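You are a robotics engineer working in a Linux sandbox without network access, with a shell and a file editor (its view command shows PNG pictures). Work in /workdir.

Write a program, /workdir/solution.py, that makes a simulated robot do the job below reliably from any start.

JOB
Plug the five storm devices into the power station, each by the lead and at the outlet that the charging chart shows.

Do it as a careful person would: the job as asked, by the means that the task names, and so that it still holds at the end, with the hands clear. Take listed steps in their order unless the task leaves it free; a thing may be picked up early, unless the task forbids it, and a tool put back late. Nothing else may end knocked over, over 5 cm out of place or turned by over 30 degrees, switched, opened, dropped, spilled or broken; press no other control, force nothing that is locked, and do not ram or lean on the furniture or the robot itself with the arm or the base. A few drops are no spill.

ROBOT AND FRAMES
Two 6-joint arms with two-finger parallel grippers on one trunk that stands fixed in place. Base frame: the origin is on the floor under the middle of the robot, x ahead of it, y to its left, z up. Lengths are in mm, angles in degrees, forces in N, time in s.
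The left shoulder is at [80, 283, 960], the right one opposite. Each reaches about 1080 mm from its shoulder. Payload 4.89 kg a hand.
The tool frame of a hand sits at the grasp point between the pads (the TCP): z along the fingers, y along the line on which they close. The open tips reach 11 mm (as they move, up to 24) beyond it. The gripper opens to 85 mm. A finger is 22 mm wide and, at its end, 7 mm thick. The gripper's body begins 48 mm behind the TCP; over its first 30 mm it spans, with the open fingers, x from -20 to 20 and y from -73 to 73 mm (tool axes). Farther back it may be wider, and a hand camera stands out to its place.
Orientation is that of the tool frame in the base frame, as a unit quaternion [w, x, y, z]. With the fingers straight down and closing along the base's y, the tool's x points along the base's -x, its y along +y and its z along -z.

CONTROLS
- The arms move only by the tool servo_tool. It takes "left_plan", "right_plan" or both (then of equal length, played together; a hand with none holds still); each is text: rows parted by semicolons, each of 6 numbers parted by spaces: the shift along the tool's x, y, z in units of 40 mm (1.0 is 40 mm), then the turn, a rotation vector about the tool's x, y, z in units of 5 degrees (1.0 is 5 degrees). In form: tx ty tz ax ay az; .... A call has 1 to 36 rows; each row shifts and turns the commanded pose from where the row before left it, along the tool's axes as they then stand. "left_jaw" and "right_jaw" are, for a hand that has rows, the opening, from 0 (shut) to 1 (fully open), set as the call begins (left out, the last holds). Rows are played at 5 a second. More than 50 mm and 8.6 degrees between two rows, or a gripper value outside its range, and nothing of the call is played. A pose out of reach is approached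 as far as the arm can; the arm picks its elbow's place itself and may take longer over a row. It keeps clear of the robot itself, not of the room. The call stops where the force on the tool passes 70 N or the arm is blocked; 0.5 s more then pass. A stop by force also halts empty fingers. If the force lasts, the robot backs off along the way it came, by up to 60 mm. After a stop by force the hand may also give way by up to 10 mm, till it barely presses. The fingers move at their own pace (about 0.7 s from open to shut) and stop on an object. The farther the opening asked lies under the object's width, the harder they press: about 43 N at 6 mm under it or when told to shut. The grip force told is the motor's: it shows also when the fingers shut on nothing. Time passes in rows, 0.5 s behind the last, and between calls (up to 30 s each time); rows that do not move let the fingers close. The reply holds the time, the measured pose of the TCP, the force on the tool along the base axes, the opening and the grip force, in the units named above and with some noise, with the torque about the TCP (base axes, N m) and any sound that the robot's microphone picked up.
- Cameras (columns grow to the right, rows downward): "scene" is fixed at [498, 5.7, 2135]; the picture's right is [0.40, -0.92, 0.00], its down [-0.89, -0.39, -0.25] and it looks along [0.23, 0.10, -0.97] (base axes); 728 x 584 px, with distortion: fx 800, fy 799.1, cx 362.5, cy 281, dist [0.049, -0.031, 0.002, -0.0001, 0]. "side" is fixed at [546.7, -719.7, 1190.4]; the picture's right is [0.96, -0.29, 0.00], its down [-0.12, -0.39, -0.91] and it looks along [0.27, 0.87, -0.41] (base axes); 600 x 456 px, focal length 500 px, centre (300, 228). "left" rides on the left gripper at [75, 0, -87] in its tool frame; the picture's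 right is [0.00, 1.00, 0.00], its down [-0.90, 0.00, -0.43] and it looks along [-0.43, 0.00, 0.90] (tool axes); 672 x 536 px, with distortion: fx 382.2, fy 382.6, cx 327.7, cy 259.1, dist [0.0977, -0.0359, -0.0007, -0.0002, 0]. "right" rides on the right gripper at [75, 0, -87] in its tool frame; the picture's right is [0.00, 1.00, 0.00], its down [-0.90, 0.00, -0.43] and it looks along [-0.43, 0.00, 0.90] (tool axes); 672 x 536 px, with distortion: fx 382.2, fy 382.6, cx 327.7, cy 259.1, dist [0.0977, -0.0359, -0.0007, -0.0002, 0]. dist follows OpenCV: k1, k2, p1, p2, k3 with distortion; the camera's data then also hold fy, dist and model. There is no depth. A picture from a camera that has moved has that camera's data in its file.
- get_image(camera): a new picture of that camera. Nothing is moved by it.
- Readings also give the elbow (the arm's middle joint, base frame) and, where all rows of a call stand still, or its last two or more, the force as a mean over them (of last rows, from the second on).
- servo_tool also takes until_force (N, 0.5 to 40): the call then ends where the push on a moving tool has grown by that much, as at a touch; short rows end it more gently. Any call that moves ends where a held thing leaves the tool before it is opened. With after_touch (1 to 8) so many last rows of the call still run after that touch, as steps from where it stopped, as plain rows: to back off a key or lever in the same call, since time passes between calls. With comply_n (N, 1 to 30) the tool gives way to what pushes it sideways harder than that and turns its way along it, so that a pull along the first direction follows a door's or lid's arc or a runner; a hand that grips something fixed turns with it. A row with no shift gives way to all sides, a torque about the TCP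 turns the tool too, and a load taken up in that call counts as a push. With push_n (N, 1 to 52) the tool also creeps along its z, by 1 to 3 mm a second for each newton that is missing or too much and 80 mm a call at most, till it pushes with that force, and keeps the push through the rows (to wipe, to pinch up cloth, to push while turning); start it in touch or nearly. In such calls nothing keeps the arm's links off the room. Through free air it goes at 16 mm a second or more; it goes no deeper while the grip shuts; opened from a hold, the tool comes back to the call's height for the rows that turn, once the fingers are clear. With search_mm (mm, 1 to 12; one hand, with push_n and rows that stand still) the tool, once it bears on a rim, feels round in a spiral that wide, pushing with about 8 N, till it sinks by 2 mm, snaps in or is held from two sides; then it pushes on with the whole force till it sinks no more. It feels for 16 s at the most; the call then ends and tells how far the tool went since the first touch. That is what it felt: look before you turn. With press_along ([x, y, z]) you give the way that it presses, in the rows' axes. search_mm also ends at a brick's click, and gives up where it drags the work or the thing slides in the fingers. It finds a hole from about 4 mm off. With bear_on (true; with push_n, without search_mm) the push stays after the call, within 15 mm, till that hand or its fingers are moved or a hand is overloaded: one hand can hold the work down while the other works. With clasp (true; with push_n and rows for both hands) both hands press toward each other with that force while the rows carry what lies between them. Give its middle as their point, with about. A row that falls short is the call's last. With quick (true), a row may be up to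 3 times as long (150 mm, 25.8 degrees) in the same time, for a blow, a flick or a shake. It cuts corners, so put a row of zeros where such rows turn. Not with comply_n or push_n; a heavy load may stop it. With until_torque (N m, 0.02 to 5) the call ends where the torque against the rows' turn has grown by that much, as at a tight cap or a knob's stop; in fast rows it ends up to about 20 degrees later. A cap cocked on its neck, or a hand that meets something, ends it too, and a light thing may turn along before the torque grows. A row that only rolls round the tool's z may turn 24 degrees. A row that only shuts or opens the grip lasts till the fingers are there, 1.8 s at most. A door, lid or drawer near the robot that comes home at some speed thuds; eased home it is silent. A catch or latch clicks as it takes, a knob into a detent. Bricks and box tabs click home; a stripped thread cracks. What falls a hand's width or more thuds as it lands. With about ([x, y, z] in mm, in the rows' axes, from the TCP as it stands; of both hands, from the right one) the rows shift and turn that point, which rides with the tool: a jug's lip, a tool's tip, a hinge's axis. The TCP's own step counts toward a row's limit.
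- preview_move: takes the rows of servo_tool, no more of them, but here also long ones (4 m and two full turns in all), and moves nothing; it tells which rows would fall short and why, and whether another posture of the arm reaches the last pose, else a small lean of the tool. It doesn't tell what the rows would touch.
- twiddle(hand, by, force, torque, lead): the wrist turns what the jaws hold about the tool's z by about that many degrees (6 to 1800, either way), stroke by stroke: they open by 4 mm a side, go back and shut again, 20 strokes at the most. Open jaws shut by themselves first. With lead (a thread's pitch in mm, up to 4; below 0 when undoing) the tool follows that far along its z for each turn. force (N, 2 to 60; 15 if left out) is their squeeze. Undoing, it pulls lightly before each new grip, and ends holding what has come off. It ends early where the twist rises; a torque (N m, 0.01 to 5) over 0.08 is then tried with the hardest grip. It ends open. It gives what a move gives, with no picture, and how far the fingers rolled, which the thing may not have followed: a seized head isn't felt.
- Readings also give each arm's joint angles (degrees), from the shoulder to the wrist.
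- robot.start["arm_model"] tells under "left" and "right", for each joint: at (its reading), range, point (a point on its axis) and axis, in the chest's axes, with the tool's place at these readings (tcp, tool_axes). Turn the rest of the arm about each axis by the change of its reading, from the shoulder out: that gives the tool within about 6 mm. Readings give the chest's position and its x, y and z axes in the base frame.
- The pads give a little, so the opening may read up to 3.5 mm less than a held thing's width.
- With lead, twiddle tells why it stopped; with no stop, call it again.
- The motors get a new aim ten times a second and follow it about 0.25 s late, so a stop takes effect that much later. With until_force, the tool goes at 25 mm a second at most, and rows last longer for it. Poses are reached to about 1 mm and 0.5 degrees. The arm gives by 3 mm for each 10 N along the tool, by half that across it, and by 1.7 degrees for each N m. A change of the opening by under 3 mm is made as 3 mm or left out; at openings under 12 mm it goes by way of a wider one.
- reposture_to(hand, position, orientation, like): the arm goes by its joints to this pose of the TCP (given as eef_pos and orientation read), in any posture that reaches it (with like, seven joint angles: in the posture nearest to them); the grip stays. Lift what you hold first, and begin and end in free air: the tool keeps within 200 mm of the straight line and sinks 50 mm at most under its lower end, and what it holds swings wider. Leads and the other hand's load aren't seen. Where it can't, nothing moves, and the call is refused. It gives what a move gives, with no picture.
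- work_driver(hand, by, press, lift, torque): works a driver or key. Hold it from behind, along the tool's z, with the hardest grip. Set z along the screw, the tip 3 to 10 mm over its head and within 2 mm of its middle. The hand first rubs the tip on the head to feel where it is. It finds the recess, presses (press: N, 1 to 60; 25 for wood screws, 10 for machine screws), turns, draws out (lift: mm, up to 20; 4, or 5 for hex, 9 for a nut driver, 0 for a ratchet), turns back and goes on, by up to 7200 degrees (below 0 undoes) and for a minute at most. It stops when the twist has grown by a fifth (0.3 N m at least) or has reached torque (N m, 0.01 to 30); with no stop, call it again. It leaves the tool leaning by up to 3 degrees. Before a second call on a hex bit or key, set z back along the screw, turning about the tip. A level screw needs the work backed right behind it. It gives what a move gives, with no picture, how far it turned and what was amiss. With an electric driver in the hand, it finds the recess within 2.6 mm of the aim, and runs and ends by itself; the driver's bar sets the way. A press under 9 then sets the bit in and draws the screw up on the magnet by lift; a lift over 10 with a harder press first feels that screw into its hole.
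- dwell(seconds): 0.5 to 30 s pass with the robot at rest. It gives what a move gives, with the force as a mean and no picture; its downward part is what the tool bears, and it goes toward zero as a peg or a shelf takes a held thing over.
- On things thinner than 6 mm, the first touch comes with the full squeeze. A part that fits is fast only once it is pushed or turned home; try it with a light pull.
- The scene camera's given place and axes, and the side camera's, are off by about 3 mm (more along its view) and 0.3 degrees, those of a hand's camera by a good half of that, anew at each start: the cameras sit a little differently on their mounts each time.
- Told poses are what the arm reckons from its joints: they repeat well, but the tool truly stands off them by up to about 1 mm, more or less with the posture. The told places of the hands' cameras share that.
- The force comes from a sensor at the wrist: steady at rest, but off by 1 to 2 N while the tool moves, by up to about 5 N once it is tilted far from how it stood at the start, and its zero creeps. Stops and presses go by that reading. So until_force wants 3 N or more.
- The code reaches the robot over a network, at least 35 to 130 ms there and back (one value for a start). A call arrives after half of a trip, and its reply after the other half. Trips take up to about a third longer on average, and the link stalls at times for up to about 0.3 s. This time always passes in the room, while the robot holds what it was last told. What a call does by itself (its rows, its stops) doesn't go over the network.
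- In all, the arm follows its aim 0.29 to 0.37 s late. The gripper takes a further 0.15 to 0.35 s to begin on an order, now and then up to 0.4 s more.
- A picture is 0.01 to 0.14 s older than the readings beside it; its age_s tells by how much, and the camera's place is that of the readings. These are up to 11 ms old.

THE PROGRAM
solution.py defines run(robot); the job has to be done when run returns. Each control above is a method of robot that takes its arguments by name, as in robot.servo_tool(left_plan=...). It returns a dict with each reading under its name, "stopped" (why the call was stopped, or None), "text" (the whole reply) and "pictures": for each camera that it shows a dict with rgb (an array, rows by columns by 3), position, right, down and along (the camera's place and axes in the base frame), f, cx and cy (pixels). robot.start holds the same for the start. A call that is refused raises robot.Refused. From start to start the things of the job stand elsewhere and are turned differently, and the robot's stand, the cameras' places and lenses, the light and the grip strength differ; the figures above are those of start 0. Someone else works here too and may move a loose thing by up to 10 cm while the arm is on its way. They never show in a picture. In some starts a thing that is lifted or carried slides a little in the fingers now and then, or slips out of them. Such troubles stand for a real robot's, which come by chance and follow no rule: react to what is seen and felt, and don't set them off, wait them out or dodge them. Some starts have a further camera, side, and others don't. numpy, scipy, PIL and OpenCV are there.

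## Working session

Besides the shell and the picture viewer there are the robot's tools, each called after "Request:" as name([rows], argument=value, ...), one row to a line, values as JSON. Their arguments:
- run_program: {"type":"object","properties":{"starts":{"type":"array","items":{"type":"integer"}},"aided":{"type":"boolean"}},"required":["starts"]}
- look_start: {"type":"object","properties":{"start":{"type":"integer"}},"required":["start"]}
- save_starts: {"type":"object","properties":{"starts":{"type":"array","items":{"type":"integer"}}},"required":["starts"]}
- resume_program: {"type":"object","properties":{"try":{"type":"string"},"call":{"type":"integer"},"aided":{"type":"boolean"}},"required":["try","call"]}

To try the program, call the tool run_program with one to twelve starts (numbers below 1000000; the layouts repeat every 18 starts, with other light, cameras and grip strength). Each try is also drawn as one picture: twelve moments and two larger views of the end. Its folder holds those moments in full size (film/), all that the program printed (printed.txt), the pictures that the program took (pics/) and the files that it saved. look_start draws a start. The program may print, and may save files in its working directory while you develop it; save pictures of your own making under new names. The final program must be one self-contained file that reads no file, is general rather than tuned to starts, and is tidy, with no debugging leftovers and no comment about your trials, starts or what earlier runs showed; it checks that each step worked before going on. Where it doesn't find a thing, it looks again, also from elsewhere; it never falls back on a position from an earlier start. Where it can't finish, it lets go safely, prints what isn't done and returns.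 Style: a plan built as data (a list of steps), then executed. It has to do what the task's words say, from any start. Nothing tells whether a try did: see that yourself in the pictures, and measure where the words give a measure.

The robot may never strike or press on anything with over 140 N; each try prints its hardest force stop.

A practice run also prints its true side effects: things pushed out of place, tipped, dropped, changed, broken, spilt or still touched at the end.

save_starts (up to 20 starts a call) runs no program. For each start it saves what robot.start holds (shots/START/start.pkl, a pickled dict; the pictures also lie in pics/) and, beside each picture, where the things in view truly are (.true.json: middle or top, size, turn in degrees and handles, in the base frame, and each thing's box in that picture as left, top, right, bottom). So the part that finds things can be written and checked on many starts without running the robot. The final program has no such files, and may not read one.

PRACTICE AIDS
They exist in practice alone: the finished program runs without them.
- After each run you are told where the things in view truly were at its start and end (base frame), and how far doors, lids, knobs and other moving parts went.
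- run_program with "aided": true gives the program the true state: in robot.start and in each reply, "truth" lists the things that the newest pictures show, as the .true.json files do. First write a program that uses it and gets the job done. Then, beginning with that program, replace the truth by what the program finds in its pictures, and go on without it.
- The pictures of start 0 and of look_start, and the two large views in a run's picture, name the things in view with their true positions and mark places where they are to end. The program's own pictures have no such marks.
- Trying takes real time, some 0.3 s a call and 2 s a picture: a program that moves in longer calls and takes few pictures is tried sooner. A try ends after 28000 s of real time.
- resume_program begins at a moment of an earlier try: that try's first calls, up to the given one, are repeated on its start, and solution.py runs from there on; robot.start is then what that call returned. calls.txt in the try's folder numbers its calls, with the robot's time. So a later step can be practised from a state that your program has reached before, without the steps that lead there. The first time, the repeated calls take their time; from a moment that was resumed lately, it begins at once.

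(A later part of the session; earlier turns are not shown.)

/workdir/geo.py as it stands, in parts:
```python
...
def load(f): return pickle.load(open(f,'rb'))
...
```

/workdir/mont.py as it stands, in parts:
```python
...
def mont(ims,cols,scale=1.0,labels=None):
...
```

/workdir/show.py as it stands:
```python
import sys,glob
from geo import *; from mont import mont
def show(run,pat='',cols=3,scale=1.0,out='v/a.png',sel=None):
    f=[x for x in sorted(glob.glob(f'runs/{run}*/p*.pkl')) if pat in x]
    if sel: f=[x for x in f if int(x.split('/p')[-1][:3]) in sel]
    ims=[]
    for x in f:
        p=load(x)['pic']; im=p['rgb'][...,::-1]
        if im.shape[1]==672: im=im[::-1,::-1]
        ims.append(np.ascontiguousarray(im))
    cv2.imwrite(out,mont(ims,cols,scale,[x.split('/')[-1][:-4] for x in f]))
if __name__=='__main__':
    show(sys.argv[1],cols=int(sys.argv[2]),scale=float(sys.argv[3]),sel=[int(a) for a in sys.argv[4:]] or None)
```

Request:
run_program(starts=[1,7,10,11], aided=true)

```text
start 1: the program ran to its end; ended at 426 s after 252 calls; force stops 0; side effects: none; picture: runs/014_start1/film.png
truly, at the start (base frame, mm): red lead middle [718.0, 86.0, 743.0]; red wide plug middle [782.0, -142.0, 745.0], turned -179.0 degrees; red narrow plug middle [654.0, 313.0, 745.0], turned 4.0 degrees; blue lead middle [798.0, -31.0, 742.0]; blue wide plug middle [802.0, 241.0, 745.0], turned -1.0 degrees; blue narrow plug middle [795.0, -301.0, 745.0], turned 179.0 degrees; green lead middle [745.0, -113.0, 743.0]; green wide plug middle [766.0, 186.0, 745.0], turned -4.0 degrees; green narrow plug middle [721.0, -412.0, 745.0], turned 176.0 degrees; white lead middle [706.0, 83.0, 742.0]; white round plug middle [712.0, -217.0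, 746.0], turned -179.0 degrees; white round plug middle [698.0, 380.0, 746.0], turned 10.0 degrees; orange lead middle [652.0, -213.0, 742.0]; orange round plug middle [678.0, 7.0, 746.0], turned -7.0 degrees; orange round plug middle [628.0, -433.0, 746.0], turned 173.0 degrees; weather radio middle [895.0, 195.0, 810.0], turned -90.0 degrees
truly, at the end (base frame, mm): red lead middle [770.0, 49.0, 772.0]; red wide plug middle [856.0, 64.0, 787.0], turned -89.0 degrees; red narrow plug middle [826.0, 131.0, 771.0], turned -64.0 degrees; blue lead middle [727.0, -95.0, 750.0]; blue wide plug middle [851.0, 24.0, 784.0], turned -95.0 degrees; blue narrow plug middle [855.0, -207.0, 762.0], turned -88.0 degrees; green lead middle [750.0, -141.0, 753.0]; green wide plug middle [851.0, -17.0, 787.0], turned -98.0 degrees; green narrow plug middle [855.0, -361.0, 764.0], turned -92.0 degrees; white lead middle [732.0, 134.0, 751.0]; white round plug middle [856.0, -61.0, 786.0], turned -90.0 degrees; white round plug middle [847.0, 350.0, 746.0], turned -76.0 degrees; orange lead middle [742.0, -193.0, 759.0]; orange round plug middle [851.0, -104.0, 787.0], turned -89.0 degrees; orange round plug middle [856.0, -281.0, 767.0], turned -90.0 degrees; weather radio middle [853.0, 172.0, 810.0], turned -63.0 degrees
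, 10.7] closed 18.4 [2.3, -0.2, 2.8]
  held [ 6.5 -1.   0. ] 0.0 89 [0.0, -0.2, 0.6]
  pushed [-6.9  0.7  0.4] [-0.7, -1.0, -0.9] 12.1 ['the left tool went since the first touch: [7.8, 2.0, 3.9]', 'stopped in row 5 (left hand): it sank and bears again, or is held from two sides; the commanded pose is now the measured one']
  end [-17.5   3.    1. ] -6.0 87 t 246.7
== green narrow plug right [723.0, -393.0, 745.0] -96.0 tilt 90
  F [0.7, 0.0, 1.0] closed 13.9 [0.6, 0.1, 1.1]
  held [1.9 1.6 0. ] -3.0 90 [0.8, -0.5, 0.7]
  pushed [-0.  -1.9  0.8] [-2.3, 0.1, 2.4] 11.4 ['the right tool went since the first touch: [6.8, -2.5, 1.4]', 'heard: snap', 'stopped in row 5 (right hand): it sank and bears again, or is held from two sides; the commanded pose is now the measured one']
  end [-16.   -1.4   2. ] -2.0 87 t 284.9
== white round plug right [709.0, -217.0, 746.0] -67.0 tilt 90
  F [0.4, 0.2, 0.4] closed 11.9 [0.9, 0.2, 1.2]
  held [ 0.5  1.  -1. ] 0.0 90 [0.4, -0.1, 0.2]
  pushed [ 3.8 -0.2 -0.4] [-2.0, -0.6, 2.6] 4.9 ['the right tool went since the first touch: [7.9, 0.1, 1.4]', 'heard: snap', 'stopped in row 5 (right hand): it sank and bears again, or is held from two sides; the commanded pose is now the measured one']
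  end [-13.5   1.    1. ] 0.0 87 t 311.2
== white round plug left [699.0, 368.0, 746.0] 92.0 tilt 90
  F [-0.5, -0.1, 0.4] closed 11.9 [-0.2, 0.2, 0.6]
  held [-0.  -1.2 -1. ] 1.0 90 [-0.1, -0.2, 0.2]
  pushed [-6.2  0.8 -3.1] [-9.6, -2.1, -3.1] 17.9 ['the left tool went since the first touch: [-0.2, 2.5, -1.8]']
  end [-24.    3.8 -15. ] 14.0 90 t 355.7
== orange round plug left [678.0, 7.0, 746.0] 80.0 tilt 90
  F [0.2, -0.2, 0.2] closed 11.9 [0.2, -0.6, 0.3]
  held [ 4.5 -2.   2. ] 1.0 91 [0.3, -0.3, 0.2]
  pushed [-1.1  4.   1. ] [-9.1, -0.9, -0.6] 10.5 ['left hand out of reach, approached as far as the arm can: row 5 (row 5: joint 3 at its end (1 is at the shoulder); short by 0.0 mm and 0.0 degrees)', 'the left tool went since the first touch: [4.7, 2.4, -1.7]']
  end [-18.5   0.    1. ] 1.0 88 t 389.6
== orange round plug right [630.0, -424.0, 746.0] -95.0 tilt 90
  F [0.7, 0.3, 0.2] closed 11.9 [0.7, 0.5, 0.2]
  held [1. 1. 0.] 0.0 89 [0.0, 0.4, 0.3]
  pushed [1.8 0.5 1.4] [-1.1, 0.2, 2.4] 6.3 ['the right tool went since the first touch: [10.2, -0.2, 2.8]', 'heard: snap', 'stopped in row 5 (right hand): it sank and bears again, or is held from two sides; the commanded pose is now the measured one']
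  end [-15.   1.   3.] 0.0 87 t 422.4

start 7: the program ran to its end; ended at 428 s after 254 calls; force stops 1, the hardest at 75 N; side effects: none; picture: runs/014_start7/film.png
truly, at the start (base frame, mm): red lead middle [784.0, 82.0, 742.0]; red wide plug middle [776.0, -160.0, 745.0], turned 178.0 degrees; red narrow plug middle [791.0, 322.0, 745.0], turned -2.0 degrees; blue lead middle [804.0, -123.0, 742.0]; blue wide plug middle [812.0, 148.0, 745.0], turned -2.0 degrees; blue narrow plug middle [795.0, -393.0, 745.0], turned 178.0 degrees; green lead middle [749.0, -177.0, 742.0]; green wide plug middle [701.0, 119.0, 745.0], turned 9.0 degrees; green narrow plug middle [794.0, -472.0, 745.0], turned -170.0 degrees; white lead middle [666.0, 3.0, 742.0]; white round plug middle [642.0, -298.0, 746.0], turned 175.0 degrees; white round plug middle [692.0, 303.0, 746.0], turned -5.0 degrees; orange lead middle [728.0, -158.0, 743.0]; orange round plug middle [775.0, 56.0, 746.0], turned -7.0 degrees; orange round plug middle [707.0, -376.0, 746.0], turned 178.0 degrees; searchlight middle [877.0, -288.0, 794.0], turned -89.0 degrees
truly, at the end (base frame, mm): red lead middle [778.0, -30.0, 748.0]; red wide plug middle [764.0, -67.0, 749.0], turned -15.0 degrees; red narrow plug middle [780.0, 126.0, 748.0], turned 121.0 degrees; blue lead middle [784.0, -181.0, 767.0]; blue wide plug middle [769.0, -27.0, 758.0], turned 58.0 degrees; blue narrow plug middle [853.0, -241.0, 762.0], turned -77.0 degrees; green lead middle [704.0, -242.0, 750.0]; green wide plug middle [808.0, -106.0, 749.0], turned -12.0 degrees; green narrow plug middle [855.0, -375.0, 763.0], turned -90.0 degrees; white lead middle [771.0, 81.0, 752.0]; white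 round plug middle [834.0, -142.0, 786.0], turned -60.0 degrees; white round plug middle [856.0, 333.0, 765.0], turned -88.0 degrees; orange lead middle [727.0, -196.0, 751.0]; orange round plug middle [825.0, -125.0, 753.0], turned -113.0 degrees; orange round plug middle [843.0, -286.0, 749.0], turned -90.0 degrees; battery fan middle [916.0, 334.0, 821.0], turned -90.0 degrees
 wide plug left [701.0, 119.0, 745.0] 99.0 tilt 90
  F [1.2, 0.5, -0.8] closed 18.1 [1.5, 0.5, -0.3]
  held [0.5 0.1 1. ] 2.0 90 [0.6, 0.4, -0.2]
  pushed [-1.3  1.2  0.7] [-5.8, -5.2, -6.1] 18.1 ['the left tool went since the first touch: [3.1, 2.1, 1.5]']
  end [-18.5   4.1  -5. ] -7.0 102 t 257.5
== green narrow plug right [793.0, -459.0, 745.0] -83.0 tilt 90
  F [-0.7, -0.5, -0.3] closed 14.0 [-0.6, -0.4, -0.2]
  held [1. 3. 1.] 0.0 90 [-0.9, 0.2, -0.8]
  pushed [ 1.2 -1.1  0.8] [-2.6, 0.0, 1.3] 6.6 ['the right tool went since the first touch: [7.8, -2.6, 1.4]', 'heard: snap', 'stopped in row 5 (right hand): it sank and bears again, or is held from two sides; the commanded pose is now the measured one']
  end [-16.   0.   2.] 0.0 87 t 291.0
== white round plug right [642.0, -298.0, 746.0] -95.0 tilt 90
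  F [0.0, -0.6, -0.4] closed 11.9 [0.0, -0.6, 0.1]
  held [ 0.7 -1.   0. ] 0.0 90 [-1.3, -0.4, -1.1]
  pushed [ 3.1  1.7 -0.3] [-4.1, 0.0, 0.0] 5.1 ['the right tool went since the first touch: [8.4, -0.1, 2.0]', 'heard: snap', 'stopped in row 5 (right hand): it sank and bears again, or is held from two sides; the commanded pose is now the measured one']
  end [-13.2   1.    1. ] 1.0 86 t 319.0
== white round plug left [693.0, 318.0, 746.0] 89.0 tilt 90
  F [0.7, 0.1, 0.3] closed 11.9 [1.5, 0.0, -0.1]
  held [-1.   3.2  6. ] 0.0 91 [-0.2, 0.8, 0.3]
  pushed [ 3.8 -0.3  3.4] [-3.8, 0.0, 2.1] 7.3 ['the left tool went since the first touch: [11.0, -3.5, -1.2]', 'heard: snap', 'stopped in row 5 (left hand): it sank and bears again, or is held from two sides; the commanded pose is now the measured one']
  end [-15.   -0.8   4. ] 0.0 87 t 352.7
== orange round plug left [774.0, 56.0, 746.0] 79.0 tilt 90
  F [6.3, 0.4, 6.9] closed 12.7 [8.5, -1.1, 10.9]
  held [-10.   1.  -1.] 5.0 93 [-25.6, 14.4, 5.4]
  pushed [-36.2  -5.4  -1. ] [-2.7, -1.3, 1.8] 2.8 ['the left tool went since the first touch: [5.3, -1.0, 1.1]', 'stops so far: 1, the hardest at 75 N', 'stopped in row 5 (left hand): it sank and bears again, or is held from two sides; the commanded pose is now the measured one']
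  end [-45. -19. -33.] -25.0 61 t 378.7
== orange round plug right [708.0, -383.0, 746.0] -74.0 tilt 90
  F [-0.8, -0.1, -0.5] closed 11.9 [-0.8, -0.1, 0.3]
  held [1. 2. 0.] 0.0 90 [-1.2, 0.3, -0.8]
  pushed [-9.7  5.  -4.8] [-9.0, 1.6, 0.1] 17.7 ['the right tool went since the first touch: [0.3, 2.7, -5.5]', 'stops so far: 1, the hardest at 75 N']
  end [-28.   2. -15.] 0.0 76 t 424.8

start 10: the program ran to its end; ended at 427 s after 252 calls; force stops 0; side effects: none; picture: runs/014_start10/film.png
truly, at the start (base frame, mm): red lead middle [788.0, 80.0, 742.0]; red wide plug middle [767.0, -160.0, 745.0], turned 171.0 degrees; red narrow plug middle [792.0, 320.0, 745.0], turned 0.0 degrees; blue lead middle [800.0, -104.0, 742.0]; blue wide plug middle [809.0, 168.0, 745.0], turned -2.0 degrees; blue narrow plug middle [781.0, -373.0, 746.0], turned 169.0 degrees; green lead middle [749.0, -72.0, 743.0]; green wide plug middle [745.0, 227.0, 745.0], turned -3.0 degrees; green narrow plug middle [735.0, -370.0, 745.0], turned -180.0 degrees; white lead middle [653.0, -19.0, 742.0]; white round plug middle [618.0, -319.0, 746.0], turned 173.0 degrees; white round plug middle [689.0, 281.0, 746.0], turned -7.0 degrees; orange lead middle [758.0, -237.0, 742.0]; orange round plug middle [692.0, -26.0, 746.0], turned 10.0 degrees; orange round plug middle [820.0, -449.0, 746.0], turned -167.0 degrees; weather radio middle [881.0, 192.0, 810.0], turned -87.0 degrees
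truly, at the end (base frame, mm): red lead middle [810.0, 94.0, 764.0]; red wide plug middle [856.0, 67.0, 786.0], turned -87.0 degrees; red narrow plug middle [843.0, 191.0, 745.0], turned -110.0 degrees; blue lead middle [753.0, -93.0, 754.0]; blue wide plug middle [856.0, 27.0, 786.0], turned -93.0 degrees; blue narrow plug middle [855.0, -204.0, 762.0], turned -85.0 degrees; green lead middle [740.0, -138.0, 749.0]; green wide plug middle [856.0, -15.0, 786.0], turned -93.0 degrees; green narrow plug middle [850.0, -369.0, 745.0], turned -128.0 degrees; white lead middle [770.0, 53.0, 772.0]; white round plug middle [852.0, -59.0, 786.0], turned -90.0 degrees; white round plug middle [850.0, 294.0, 764.0], turned -66.0 degrees; orange lead middle [747.0, -187.0, 757.0]; orange round plug middle [856.0, -101.0, 786.0], turned -89.0 degrees; orange round plug middle [856.0, -290.0, 767.0], turned -90.0 degrees; battery fan middle [909.0, 318.0, 821.0], turned -69.0 degrees
t since the first touch: [0.2, -0.1, -0.5]']
  end [-28.   24.  -24.5] -20.0 90 t 216.2
== green wide plug left [745.0, 230.0, 745.0] 88.0 tilt 90
  F [0.2, -1.1, -1.4] closed 17.9 [0.4, -1.2, -0.7]
  held [ 2.5 -1.9  0. ] 1.0 90 [-1.2, -0.4, -1.3]
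  pushed [ 3.9  3.5 -0.1] [-5.6, -1.0, 1.9] 6.9 ['the left tool went since the first touch: [10.8, 3.3, 1.6]', 'heard: snap', 'stopped in row 5 (left hand): it sank and bears again, or is held from two sides; the commanded pose is now the measured one']
  end [-12.5   1.1   1. ] 2.0 86 t 244.9
== green narrow plug right [728.0, -352.0, 747.0] -85.0 tilt 90
  F [0.8, 0.3, -0.3] closed 10.1 [0.9, 0.0, -0.4]
  held [0.6 1.5 0. ] -58.0 90 [0.8, 0.7, 0.4]
  pushed [-4.5 -5.8  2.3] [-8.9, -1.9, -1.5] 17.7 ['the right tool went since the first touch: [3.8, -6.6, 7.0]']
  end [-22.2  -2.5  -5. ] 87.0 105 t 290.1
== white round plug right [618.0, -319.0, 746.0] -97.0 tilt 90
  F [0.1, -0.2, -0.2] closed 12.1 [-0.1, -0.3, -0.1]
  held [1.7 4.  2. ] 1.0 91 [-0.2, -0.3, 0.3]
  pushed [ 1.3 -0.8  0.4] [-3.4, -1.5, 2.3] 5.0 ['the right tool went since the first touch: [8.4, -0.5, 2.5]', 'stopped in row 5 (right hand): it sank and bears again, or is held from two sides; the commanded pose is now the measured one']
  end [-16.2   1.    1. ] 0.0 86 t 318.0
== white round plug left [691.0, 281.0, 746.0] 75.0 tilt 90
  F [0.4, -0.8, -1.2] closed 12.1 [0.6, -0.7, -1.4]
  held [ 0. -1.  1.] 0.0 90 [-0.9, -1.0, -2.3]
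  pushed [-1.  -1.1  2.1] [-10.9, -0.2, 0.0] 18.1 ['the left tool went since the first touch: [2.8, 0.4, -0.1]']
  end [-19.  -2.   2.] 0.0 91 t 363.1
== orange round plug right [697.0, -19.0, 746.0] 96.0 tilt 90
  F [-1.2, -0.4, 0.0] closed 12.5 [-1.2, -0.5, 2.7]
  held [ 6. -1. -1.] 0.0 94 [-0.5, -0.5, 0.5]
  pushed [-2.1  2.4 -1.4] [-3.2, -0.8, 2.5] 4.0 ['the right tool went since the first touch: [11.4, 1.7, 1.2]', 'heard: snap', 'stopped in row 5 (right hand): the held thing left the tool; the commanded pose is now the measured one']
  end [-14.   1.   0.] 2.0 91 t 395.4
== orange round plug right [812.0, -419.0, 746.0] -72.0 tilt 90
  F [-0.6, -0.4, 0.2] closed 12.1 [-0.4, -0.5, 0.4]
  held [0. 1. 0.] 0.0 90 [-0.2, 0.1, 0.0]
  pushed [ 2.7 -1.1  1.6] [-2.9, -0.2, 0.4] 4.2 ['the right tool went since the first touch: [10.0, -0.5, 2.9]', 'heard: snap', 'stopped in row 5 (right hand): it sank and bears again, or is held from two sides; the commanded pose is now the measured one']
  end [-15.   0.   3.] 0.0 87 t 423.8

start 11: the program ran to its end; ended at 428 s after 252 calls; force stops 0; side effects: none; picture: runs/014_start11/film.png
truly, at the start (base frame, mm): red lead middle [781.0, 174.0, 743.0]; red wide plug middle [774.0, -67.0, 747.0], turned 177.0 degrees; red narrow plug middle [783.0, 415.0, 745.0], turned 0.0 degrees; blue lead middle [748.0, -26.0, 742.0]; blue wide plug middle [696.0, 240.0, 746.0], turned 14.0 degrees; blue narrow plug middle [798.0, -292.0, 745.0], turned -169.0 degrees; green lead middle [809.0, -235.0, 742.0]; green wide plug middle [764.0, 63.0, 745.0], turned 9.0 degrees; green narrow plug middle [856.0, -531.0, 745.0], turned -171.0 degrees; white lead middle [693.0, 62.0, 743.0]; white round plug middle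 [665.0, -238.0, 746.0], turned 176.0 degrees; white round plug middle [720.0, 363.0, 746.0], turned -5.0 degrees; orange lead middle [681.0, -189.0, 742.0]; orange round plug middle [647.0, 30.0, 746.0], turned 9.0 degrees; orange round plug middle [717.0, -408.0, 746.0], turned -171.0 degrees; battery fan middle [871.0, 333.0, 821.0], turned -89.0 degrees
truly, at the end (base frame, mm): red lead middle [784.0, 167.0, 750.0]; red wide plug middle [847.0, 51.0, 756.0], turned -81.0 degrees; red narrow plug middle [777.0, 395.0, 747.0], turned 2.0 degrees; blue lead middle [730.0, -104.0, 752.0]; blue wide plug middle [856.0, 32.0, 785.0], turned -92.0 degrees; blue narrow plug middle [855.0, -199.0, 762.0], turned -88.0 degrees; green lead middle [722.0, -182.0, 751.0]; green wide plug middle [851.0, -11.0, 785.0], turned -87.0 degrees; green narrow plug middle [855.0, -366.0, 763.0], turned -92.0 degrees; white lead middle [730.0, 138.0, 753.0]; white round plug middle [852.0, -52.0, 786.0], turned -91.0 degrees; white round plug middle [856.0, 333.0, 765.0], turned -90.0 degrees; orange lead middle [745.0, -190.0, 759.0]; orange round plug middle [852.0, -94.0, 787.0], turned -90.0 degrees; orange round plug middle [856.0, -289.0, 767.0], turned -90.0 degrees; battery fan middle [916.0, 333.0, 821.0], turned -90.0 degrees
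3.0, 0.1] 7.9 ['the left tool went since the first touch: [8.5, 2.1, 2.3]', 'stopped in row 5 (left hand): it sank and bears again, or is held from two sides; the commanded pose is now the measured one']
  end [-17.5  -1.    0. ] 3.0 90 t 260.3
== green narrow plug right [853.0, -513.0, 745.0] -81.0 tilt 90
  F [0.0, -0.5, 0.6] closed 14.0 [-0.1, -0.5, 1.1]
  held [ 1. -4.  0.] 0.0 92 [0.1, 0.0, 0.2]
  pushed [-0.4  1.  -0.5] [-3.1, -0.6, 3.6] 9.3 ['the right tool went since the first touch: [10.3, 4.3, 2.1]', 'heard: snap', 'stopped in row 5 (right hand): it sank and bears again, or is held from two sides; the commanded pose is now the measured one']
  end [-16.   0.   2.] 0.0 87 t 296.7
== white round plug right [664.0, -239.0, 746.0] -92.0 tilt 90
  F [-0.5, -0.4, 1.4] closed 12.0 [-0.1, -0.1, 1.7]
  held [0.5 1.  0. ] 0.0 90 [0.0, 0.2, -0.2]
  pushed [-1.2 -0.8  0.7] [-1.7, -0.4, -0.1] 7.1 ['the right tool went since the first touch: [6.9, 0.7, 3.3]', 'stopped in row 5 (right hand): it sank and bears again, or is held from two sides; the commanded pose is now the measured one']
  end [-16.5   0.    1. ] 0.0 87 t 325.9
== white round plug left [721.0, 364.0, 746.0] 86.0 tilt 90
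  F [0.6, 0.5, -0.4] closed 12.0 [0.6, 0.6, -0.8]
  held [ 0.  0. -1.] 0.0 90 [-1.2, 0.8, -0.2]
  pushed [2.5 0.3 3.1] [-3.0, -0.2, 1.1] 6.8 ['the left tool went since the first touch: [10.6, 0.6, 5.4]', 'heard: snap', 'stopped in row 5 (left hand): it sank and bears again, or is held from two sides; the commanded pose is now the measured one']
  end [-15.   0.   4.] 0.0 86 t 358.8
== orange round plug left [647.0, 30.0, 746.0] 97.0 tilt 90
  F [0.5, 1.2, -0.2] closed 12.0 [0.5, 0.9, -0.5]
  held [ 1.5  0.  -1. ] 0.0 89 [0.0, 1.2, -0.9]
  pushed [-0.8 -0.7  0.6] [-13.3, -1.0, 1.1] 9.9 ['left hand out of reach, approached as far as the arm can: row 5 (row 5: joint 3 at its end (1 is at the shoulder); short by 0.0 mm and 0.0 degrees)', 'the left tool went since the first touch: [4.0, -0.1, 0.8]']
  end [-17.5   0.    1. ] 0.0 88 t 392.9
== orange round plug right [712.0, -385.0, 746.0] -75.0 tilt 90
  F [0.1, -0.4, 0.3] closed 12.0 [0.4, -0.7, 0.4]
  held [ 2.  2. -1.] 0.0 90 [-0.3, 0.0, 0.0]
  pushed [ 1.4 -0.1  1.9] [-2.6, 0.0, 2.9] 6.6 ['the right tool went since the first touch: [10.6, -0.6, 5.0]', 'heard: snap', 'stopped in row 5 (right hand): it sank and bears again, or is held from two sides; the commanded pose is now the measured one']
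  end [-15.   1.   3.] 0.0 87 t 425.0
```

```bash
cd /workdir; cat runs/014_start1/printed.txt | sed 's/the commanded pose is now the measured one//; s/stopped in row 5 (.* hand)://; s/tool went since the first touch//' | cut -c1-170 | head -34; echo; cat runs/014_start7/printed.txt | sed 's/the commanded pose is now the measured one//; s/stopped in row 5 (.* hand)://; s/tool went since the first touch//' | cut -c1-170| head -28;  echo; head -7 runs/014_start10/printed.txt; head -7 runs/014_start11/printed.txt
```

```text
param 8 4.3
walkie-talkie F [-11.9, -1.5, 2.7] [905.0, -362.0, 823.0] -94.0 -> ([911.0, -361.0, 823.0], -92.0)
searchlight F [-10.9, -0.7, 2.3] [888.0, -281.0, 794.0] -89.0 -> ([921.0, -282.0, 794.0], -90.0)
power bank F [-9.5, 0.0, 1.6] [919.0, -206.0, 758.0] -88.0 -> ([923.0, -206.0, 758.0], -90.0)
power station F [-22.2, -0.4, 7.2] [916.0, -19.0, 782.0] -89.0 -> ([930.0, -20.0, 782.0], -90.0)
weather radio F [-10.4, 0.5, 1.2] [895.0, 195.0, 810.0] -90.0 -> ([896.0, 195.0, 810.0], -90.0)
battery fan F [-10.7, 3.3, 1.2] [911.0, 347.0, 821.0] -86.0 -> ([916.0, 347.0, 821.0], -89.0)
== blue narrow plug right [795.0, -301.0, 745.0] -91.0 tilt 90
  F [0.6, -0.2, 0.5] closed 13.9 [0.6, -0.1, 0.7]
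  held [ 0.5  1.  -1. ] 0.0 90 [0.4, -0.3, 0.6]
  pushed [ 0.9 -0.4  2.4] [-2.6, -0.8, 1.6] 6.0 ['the right : [7.8, -1.5, 4.1]', 'heard: snap', ' it sank and bears again, or is held from two sides; ']
  end [-15.5   0.    3. ] 0.0 86 t 102.4
== blue wide plug left [802.0, 227.0, 745.0] 89.0 tilt 90
  F [-0.3, 0.0, 0.4] closed 18.0 [-0.4, 0.0, 0.9]
  held [ 1.5  2.  -2. ] 0.0 90 [-0.1, -0.6, 0.3]
  pushed [-0.4 -0.   0.7] [-2.3, -1.0, 0.2] 8.2 ['the left : [9.4, -1.6, 4.0]', ' it sank and bears again, or is held from two sides; ']
  end [-17.5   1.   -1. ] -1.0 92 t 136.8
== red wide plug right [782.0, -142.0, 745.0] -88.0 tilt 90
  F [0.8, -0.3, 0.7] closed 18.0 [1.1, -0.2, 1.2]
  held [ 2.5  1.  -1. ] -1.0 90 [0.3, -0.3, 0.9]
  pushed [ 3.9 -0.7 -0.6] [-5.8, -3.8, 3.3] 4.9 ['right hand out of reach, approached as far as the arm can: row 5 (row 5: joint 3 at its end (1 is at the shoulder); shor
  end [-13.5   1.    1. ] 0.0 86 t 171.7
== red narrow plug left [653.0, 309.0, 745.0] 93.0 tilt 90
  F [-0.5, -0.1, 0.4] closed 13.9 [0.1, 0.2, 0.6]
  held [ 0.   0.  -0.5] 0.0 90 [0.2, -0.3, -0.2]
  pushed [-0.2 -0.1  0.3] [-1.7, 0.2, 0.6] 12.4 ['the left : [5.8, 0.7, 1.2]', 'heard: snap', ' it sank and bears again, or is held from two sides; ']
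  end [-17.    1.    1.5] 0.0 87 t 212.6
== green wide plug left [766.0, 187.0, 745.0] 83.0 tilt 90
  F [-1.1, 0.4, 10.7] closed 18.4 [2.3, -0.2, 2.8]
  held [ 6.5 -1.   0. ] 0.0 89 [0.0, -0.2, 0.6]
  pushed [-6.9  0.7  0.4] [-0.7, -1.0, -0.9] 12.1 ['the left : [7.8, 2.0, 3.9]', ' it sank and bears again, or is held from two sides; ']
  end [-17.5   3.    1. ] -6.0 87 t 246.7
== green narrow plug right [723.0, -393.0, 745.0] -96.0 tilt 90
  F [0.7, 0.0, 1.0] closed 13.9 [0.6, 0.1, 1.1]

param 15 1.0
walkie-talkie F [-13.6, -1.0, 2.6] [894.0, -374.0, 823.0] -89.0 -> ([911.0, -375.0, 823.0], -90.0)
searchlight F [-14.9, -2.1, 1.3] [877.0, -288.0, 794.0] -89.0 -> ([921.0, -288.0, 794.0], -90.0)
power bank F [-17.9, -4.3, 1.8] [912.0, -201.0, 758.0] -96.0 -> ([922.0, -199.0, 758.0], -92.0)
power station F [-29.1, 4.7, 12.9] [918.0, -20.0, 782.0] -87.0 -> ([929.0, -21.0, 782.0], -89.0)
weather radio F [-6.2, 1.8, 1.1] [895.0, 195.0, 810.0] -90.0 -> ([896.0, 195.0, 810.0], -90.0)
battery fan F [-8.7, -0.7, 2.6] [889.0, 331.0, 821.0] -97.0 -> ([916.0, 334.0, 821.0], -91.0)
== blue narrow plug right [795.0, -393.0, 745.0] -92.0 tilt 90
  F [-1.0, -0.8, 3.7] closed 14.0 [-3.6, -0.7, 4.9]
  held [ 0.4 -0.8  0. ] -2.0 90 [-0.8, -0.8, -0.9]
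  pushed [ 1.8 -2.3  0.4] [-3.2, -0.8, 0.8] 5.6 ['the right : [7.9, -1.7, 2.3]', 'heard: snap', ' it sank and bears again, or is held from two sides; ']
  end [-14.5  -2.8   2. ] -2.0 89 t 109.2
== blue wide plug left [803.0, 137.0, 749.0] 22.0 tilt 90
  F [-4.9, 0.7, 20.9] closed 30.0 [-5.1, 0.0, 20.7]
  held [0.2 2.1 2. ] 23.0 91 [0.6, 0.4, 0.2]
  pushed [10.  -2.4  8.5] [-5.9, 3.3, 3.6] 15.9 ['the left : [1.7, -3.8, 9.4]']
  end [-48.8  31.1 -28. ] 141.0 51 t 150.7
== red wide plug right [776.0, -160.0, 745.0] -92.0 tilt 90
  F [-0.5, 0.0, -0.3] closed 18.1 [-0.5, -0.3, 0.1]
  held [-1.1  1.1  0. ] 1.0 90 [-1.3, 0.1, -0.4]
  pushed [ 6.   1.4 -0.5] [-3.3, -1.1, 0.6] 6.8 ['the right : [8.9, 0.9, 1.8]', 'heard: snap', ' it sank and bears again, or is held from two sides; ']
  end [-11.    1.1   1. ] 0.0 86 t 184.5
== red narrow plug left [778.0, 341.0, 745.0] -82.0 tilt 90
  F [-0.4, -0.2, 1.7] closed 14.0 [0.1, -0.7, 2.8]
  held [ 2.   1.  -0.5] 0.0 90 [-0.9, 0.1, 0.5]
  pushed [-6.1  0.  -4.6] [-2.0, 0.5, 1.4] 3.1 ['the left : [5.0, 0.0, -2.1]', ' it sank and bears again, or is held from two sides; ']
  end [-30.    4.  -15.5] -35.0 67 t 215.7
== green wide plug left [701.0, 119.0, 745.0] 99.0 tilt 90

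param 8 4.3
walkie-talkie F [-17.8, -4.9, 5.4] [901.0, -373.0, 823.0] -99.0 -> ([909.0, -373.0, 823.0], -95.0)
searchlight F [-10.0, 0.4, 2.8] [897.0, -286.0, 794.0] -83.0 -> ([921.0, -290.0, 794.0], -90.0)
power bank F [-7.8, -0.8, 2.0] [922.0, -202.0, 758.0] -90.0 -> ([923.0, -202.0, 758.0], -90.0)
power station F [-24.9, 1.6, 6.7] [923.0, -17.0, 782.0] -88.0 -> ([929.0, -17.0, 782.0], -89.0)
weather radio F [-11.9, -0.8, 0.4] [881.0, 192.0, 810.0] -87.0 -> ([896.0, 192.0, 810.0], -90.0)
battery fan F [-10.6, 1.0, 0.3] [905.0, 330.0, 821.0] -88.0 -> ([916.0, 330.0, 821.0], -90.0)
param 8 4.3
walkie-talkie F [-10.4, 0.6, 2.2] [904.0, -369.0, 823.0] -92.0 -> ([911.0, -367.0, 823.0], -90.0)
searchlight F [-10.9, -2.3, 1.8] [920.0, -290.0, 794.0] -90.0 -> ([921.0, -290.0, 794.0], -90.0)
power bank F [-10.5, 0.3, 1.7] [895.0, -202.0, 758.0] -95.0 -> ([923.0, -199.0, 758.0], -90.0)
power station F [-23.7, 5.0, 5.2] [919.0, -10.0, 782.0] -86.0 -> ([930.0, -10.0, 782.0], -90.0)
weather radio F [-11.5, 2.1, 2.7] [879.0, 200.0, 810.0] -93.0 -> ([896.0, 201.0, 810.0], -90.0)
battery fan F [-9.0, 2.4, -0.3] [871.0, 333.0, 821.0] -89.0 -> ([916.0, 333.0, 821.0], -90.0)
```

View /workdir/runs/014_start1/film.png

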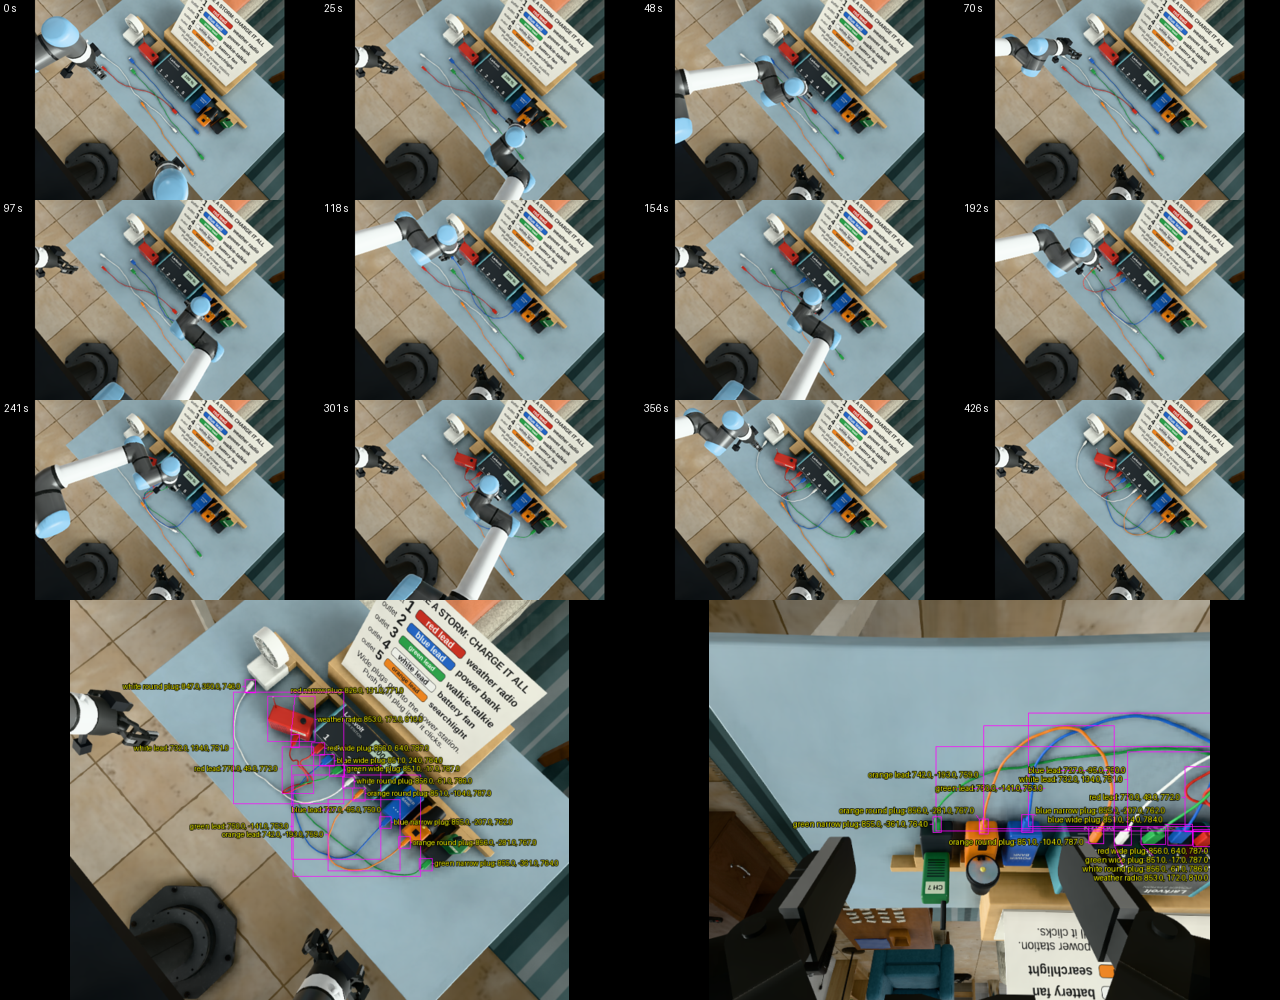

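```bash
cd /workdir && ls runs/014_start1 | grep pkl | tr '\n' ' '; python - <<'EOF'
import glob
from show import *
f=sorted(glob.glob('runs/014_start1/p*.pkl'))
ids=[int(x.split('/p')[-1][:3]) for x in f if any(k in x for k in('red','green'))]
show('014_start1/',cols=3,scale=0.75,sel=ids[4:13]) if 0 else None
ims=[];lab=[]
for x in f:
    if int(x.split('/p')[-1][:3]) in ids[4:13]:
        ims.append(np.ascontiguousarray(load(x)['pic']['rgb'][::-1,::-1,::-1]));lab.append(x.split('/')[-1])
cv2.imwrite('v/a.png',mont(ims,3,0.75,lab))
EOF
```

```text
p001_survey.pkl p002_survey.pkl p003_survey.pkl p004_survey.pkl p005_dev.pkl p006_dev.pkl p007_dev.pkl p008_dev.pkl p009_dev.pkl p010_dev.pkl p011_dev.pkl p012_dev.pkl p013_dev.pkl p014_dev.pkl p015_dev.pkl p016_dev.pkl p017_over_blue.pkl p018_held_blue.pkl p019_in_blue.pkl p020_done_blue.pkl p021_over_blue.pkl p022_held_blue.pkl p023_in_blue.pkl p024_done_blue.pkl p025_over_red.pkl p026_held_red.pkl p027_in_red.pkl p028_done_red.pkl p029_over_red.pkl p030_held_red.pkl p031_in_red.pkl p032_done_red.pkl p033_over_green.pkl p034_held_green.pkl p035_in_green.pkl p036_done_green.pkl p037_over_green.pkl p038_held_green.pkl p039_in_green.pkl p040_done_green.pkl p041_over_white.pkl p042_held_white.pkl p043_in_white.pkl p044_done_white.pkl p045_over_white.pkl p046_held_white.pkl p047_in_white.pkl p048_done_white.pkl p049_over_orange.pkl p050_held_orange.pkl p051_in_orange.pkl p052_done_orange.pkl p053_over_orange.pkl p054_held_orange.pkl p055_in_orange.pkl p056_done_orange.pkl 
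```

View /workdir/v/a.png

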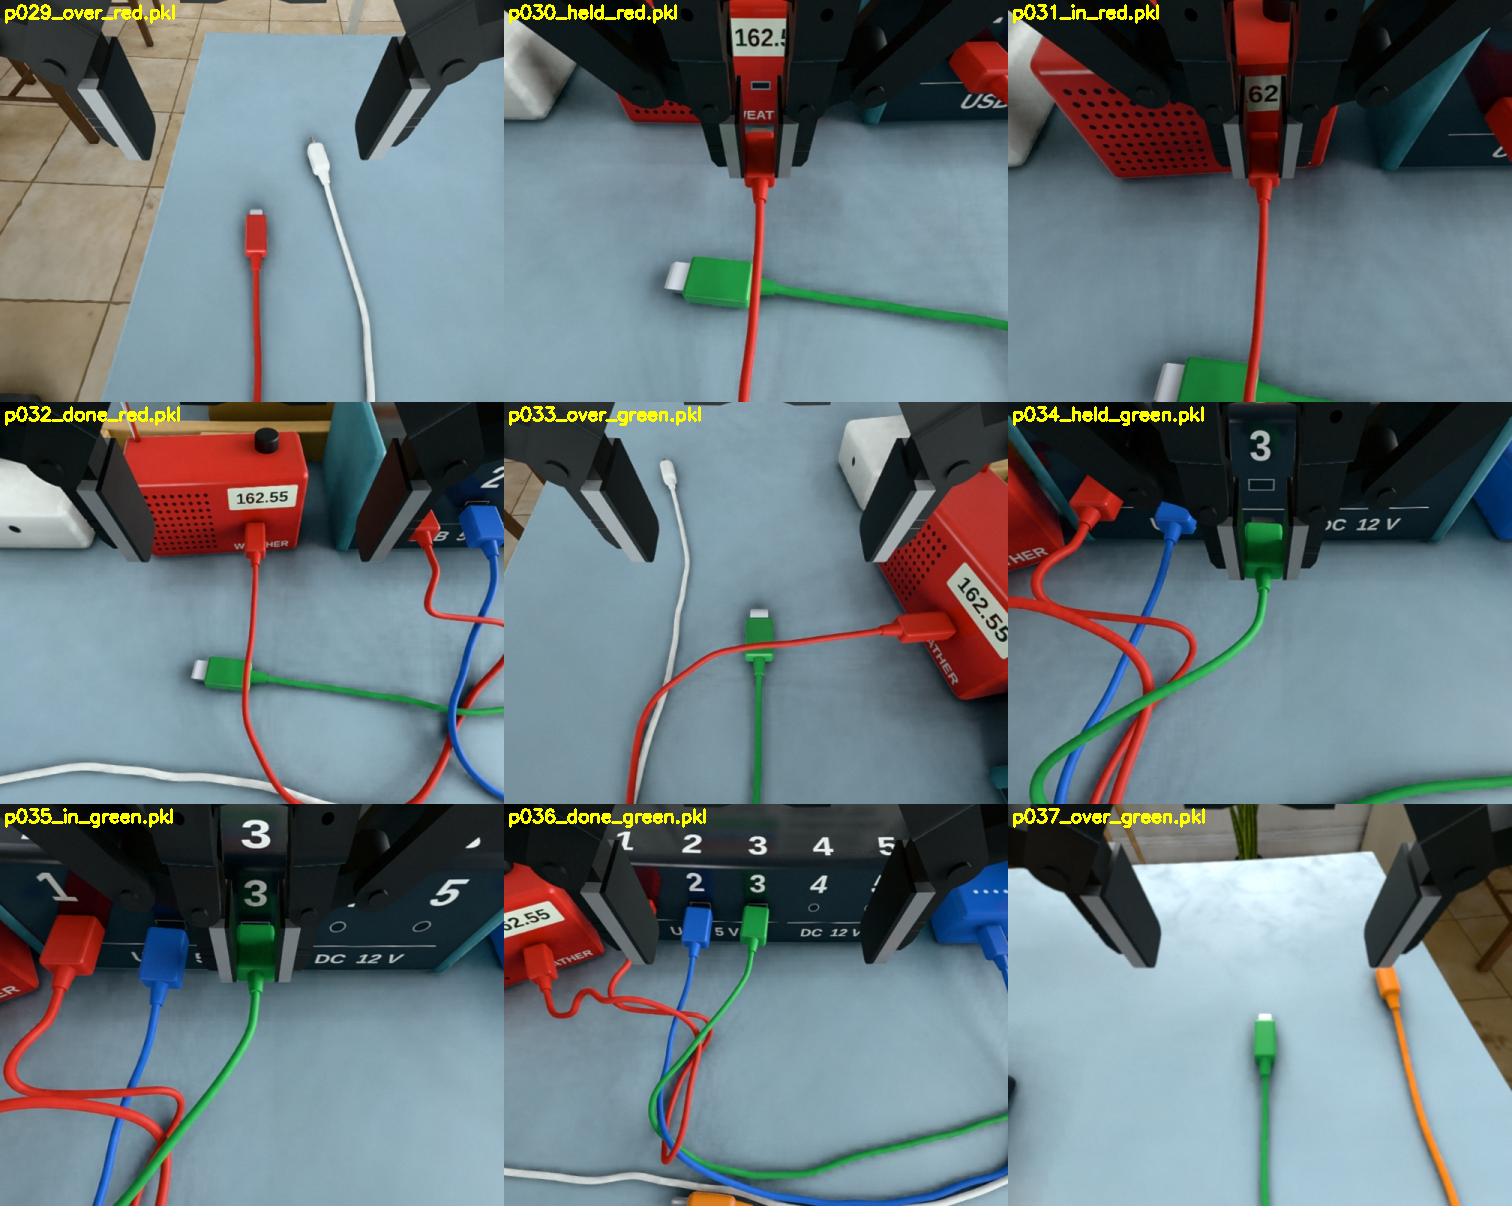

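```bash
cd /workdir && cat > sh.py <<'EOF'
import sys,glob
from geo import *; from mont import mont
run,cols,scale=sys.argv[1],int(sys.argv[2]),float(sys.argv[3]); ids=[int(a) for a in sys.argv[4:]]
ims=[];lab=[]
for x in sorted(glob.glob(f'runs/{run}/p[0-9]*.pkl')):
    if int(x.split('/p')[-1][:3]) in ids:
        ims.append(np.ascontiguousarray(load(x)['pic']['rgb'][::-1,::-1,::-1]));lab.append(x.split('/')[-1][:-4])
cv2.imwrite('v/a.png',mont(ims,cols,scale,lab))
EOF
python sh.py 014_start7 3 0.7 2 12 14 17 18 20 21 25 29; python - <<'EOF'
from geo import *
for x in sorted(glob.glob('runs/014_start7/p0[012]*.pkl')):
    d=load(x)
    print(x[-18:],d['read']['t'],[(t['name'][:8],t['centre'],t['yaw']) for t in d['truth'] if t['name'] in('blue wide plug','red narrow plug')])
EOF
```

```text
t7/p001_survey.pkl 4.6 [('red narr', [791.0, 322.0, 745.0], -2.0), ('blue wid', [812.0, 148.0, 745.0], -2.0)]
t7/p002_survey.pkl 6.8 [('red narr', [791.0, 322.0, 745.0], -2.0), ('blue wid', [812.0, 148.0, 745.0], -2.0)]
t7/p003_survey.pkl 12.4 [('red narr', [791.0, 322.0, 745.0], -2.0), ('blue wid', [812.0, 148.0, 745.0], -2.0)]
t7/p004_survey.pkl 15.4 [('red narr', [791.0, 322.0, 745.0], -2.0), ('blue wid', [812.0, 148.0, 745.0], -2.0)]
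tart7/p005_dev.pkl 17.4 [('red narr', [791.0, 322.0, 745.0], -2.0), ('blue wid', [812.0, 148.0, 745.0], -2.0)]
tart7/p006_dev.pkl 24.1 [('red narr', [791.0, 322.0, 745.0], -2.0), ('blue wid', [812.0, 148.0, 745.0], -2.0)]
tart7/p007_dev.pkl 25.6 [('red narr', [791.0, 322.0, 745.0], -2.0), ('blue wid', [812.0, 148.0, 745.0], -2.0)]
tart7/p008_dev.pkl 27.9 [('red narr', [791.0, 322.0, 745.0], -2.0), ('blue wid', [812.0, 148.0, 745.0], -2.0)]
tart7/p009_dev.pkl 35.8 [('red narr', [791.0, 322.0, 745.0], -2.0), ('blue wid', [812.0, 148.0, 745.0], -2.0)]
tart7/p010_dev.pkl 37.2 [('red narr', [791.0, 322.0, 745.0], -2.0), ('blue wid', [812.0, 148.0, 745.0], -2.0)]
tart7/p011_dev.pkl 43.9 [('red narr', [791.0, 322.0, 745.0], -2.0), ('blue wid', [812.0, 148.0, 745.0], -2.0)]
tart7/p012_dev.pkl 51.2 [('red narr', [791.0, 322.0, 745.0], -2.0), ('blue wid', [812.0, 148.0, 745.0], -2.0)]
tart7/p013_dev.pkl 58.9 [('red narr', [791.0, 322.0, 745.0], -2.0), ('blue wid', [812.0, 148.0, 745.0], -2.0)]
tart7/p014_dev.pkl 60.9 [('red narr', [791.0, 322.0, 745.0], -2.0), ('blue wid', [812.0, 148.0, 745.0], -2.0)]
tart7/p015_dev.pkl 66.7 [('red narr', [791.0, 322.0, 745.0], -2.0), ('blue wid', [812.0, 148.0, 745.0], -2.0)]
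tart7/p016_dev.pkl 68.3 [('red narr', [791.0, 322.0, 745.0], -2.0), ('blue wid', [812.0, 148.0, 745.0], -2.0)]
tart7/p017_dev.pkl 74.8 [('red narr', [791.0, 322.0, 745.0], -2.0), ('blue wid', [812.0, 148.0, 745.0], -2.0)]
p018_over_blue.pkl 84.5 [('red narr', [791.0, 322.0, 745.0], -2.0), ('blue wid', [812.0, 148.0, 745.0], -2.0)]
p019_held_blue.pkl 96.9 [('red narr', [791.0, 322.0, 745.0], -2.0), ('blue wid', [803.0, 137.0, 749.0], -146.0)]
7/p020_in_blue.pkl 103.9 [('red narr', [791.0, 322.0, 745.0], -2.0), ('blue wid', [803.0, 137.0, 749.0], -69.0)]
p021_done_blue.pkl 109.2 [('red narr', [791.0, 322.0, 745.0], -2.0), ('blue wid', [803.0, 137.0, 749.0], -68.0)]
p022_over_blue.pkl 117.8 [('red narr', [791.0, 322.0, 745.0], -2.0), ('blue wid', [803.0, 137.0, 749.0], -68.0)]
p023_held_blue.pkl 128.3 [('red narr', [791.0, 322.0, 745.0], -2.0), ('blue wid', [811.0, 21.0, 788.0], -67.0)]
7/p024_in_blue.pkl 145.5 [('red narr', [791.0, 322.0, 745.0], -2.0), ('blue wid', [861.0, 18.0, 798.0], -73.0)]
p025_done_blue.pkl 150.7 [('red narr', [791.0, 322.0, 745.0], -2.0), ('blue wid', [819.0, 51.0, 758.0], 51.0)]
/p026_over_red.pkl 159.6 [('red narr', [791.0, 322.0, 745.0], -2.0), ('blue wid', [823.0, 54.0, 756.0], 42.0)]
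/p027_held_red.pkl 170.8 [('red narr', [778.0, 341.0, 745.0], -172.0), ('blue wid', [824.0, 54.0, 756.0], 42.0)]
t7/p028_in_red.pkl 178.8 [('red narr', [778.0, 341.0, 745.0], -172.0), ('blue wid', [824.0, 54.0, 756.0], 42.0)]
/p029_done_red.pkl 184.5 [('red narr', [778.0, 341.0, 745.0], -172.0), ('blue wid', [824.0, 54.0, 756.0], 42.0)]
```

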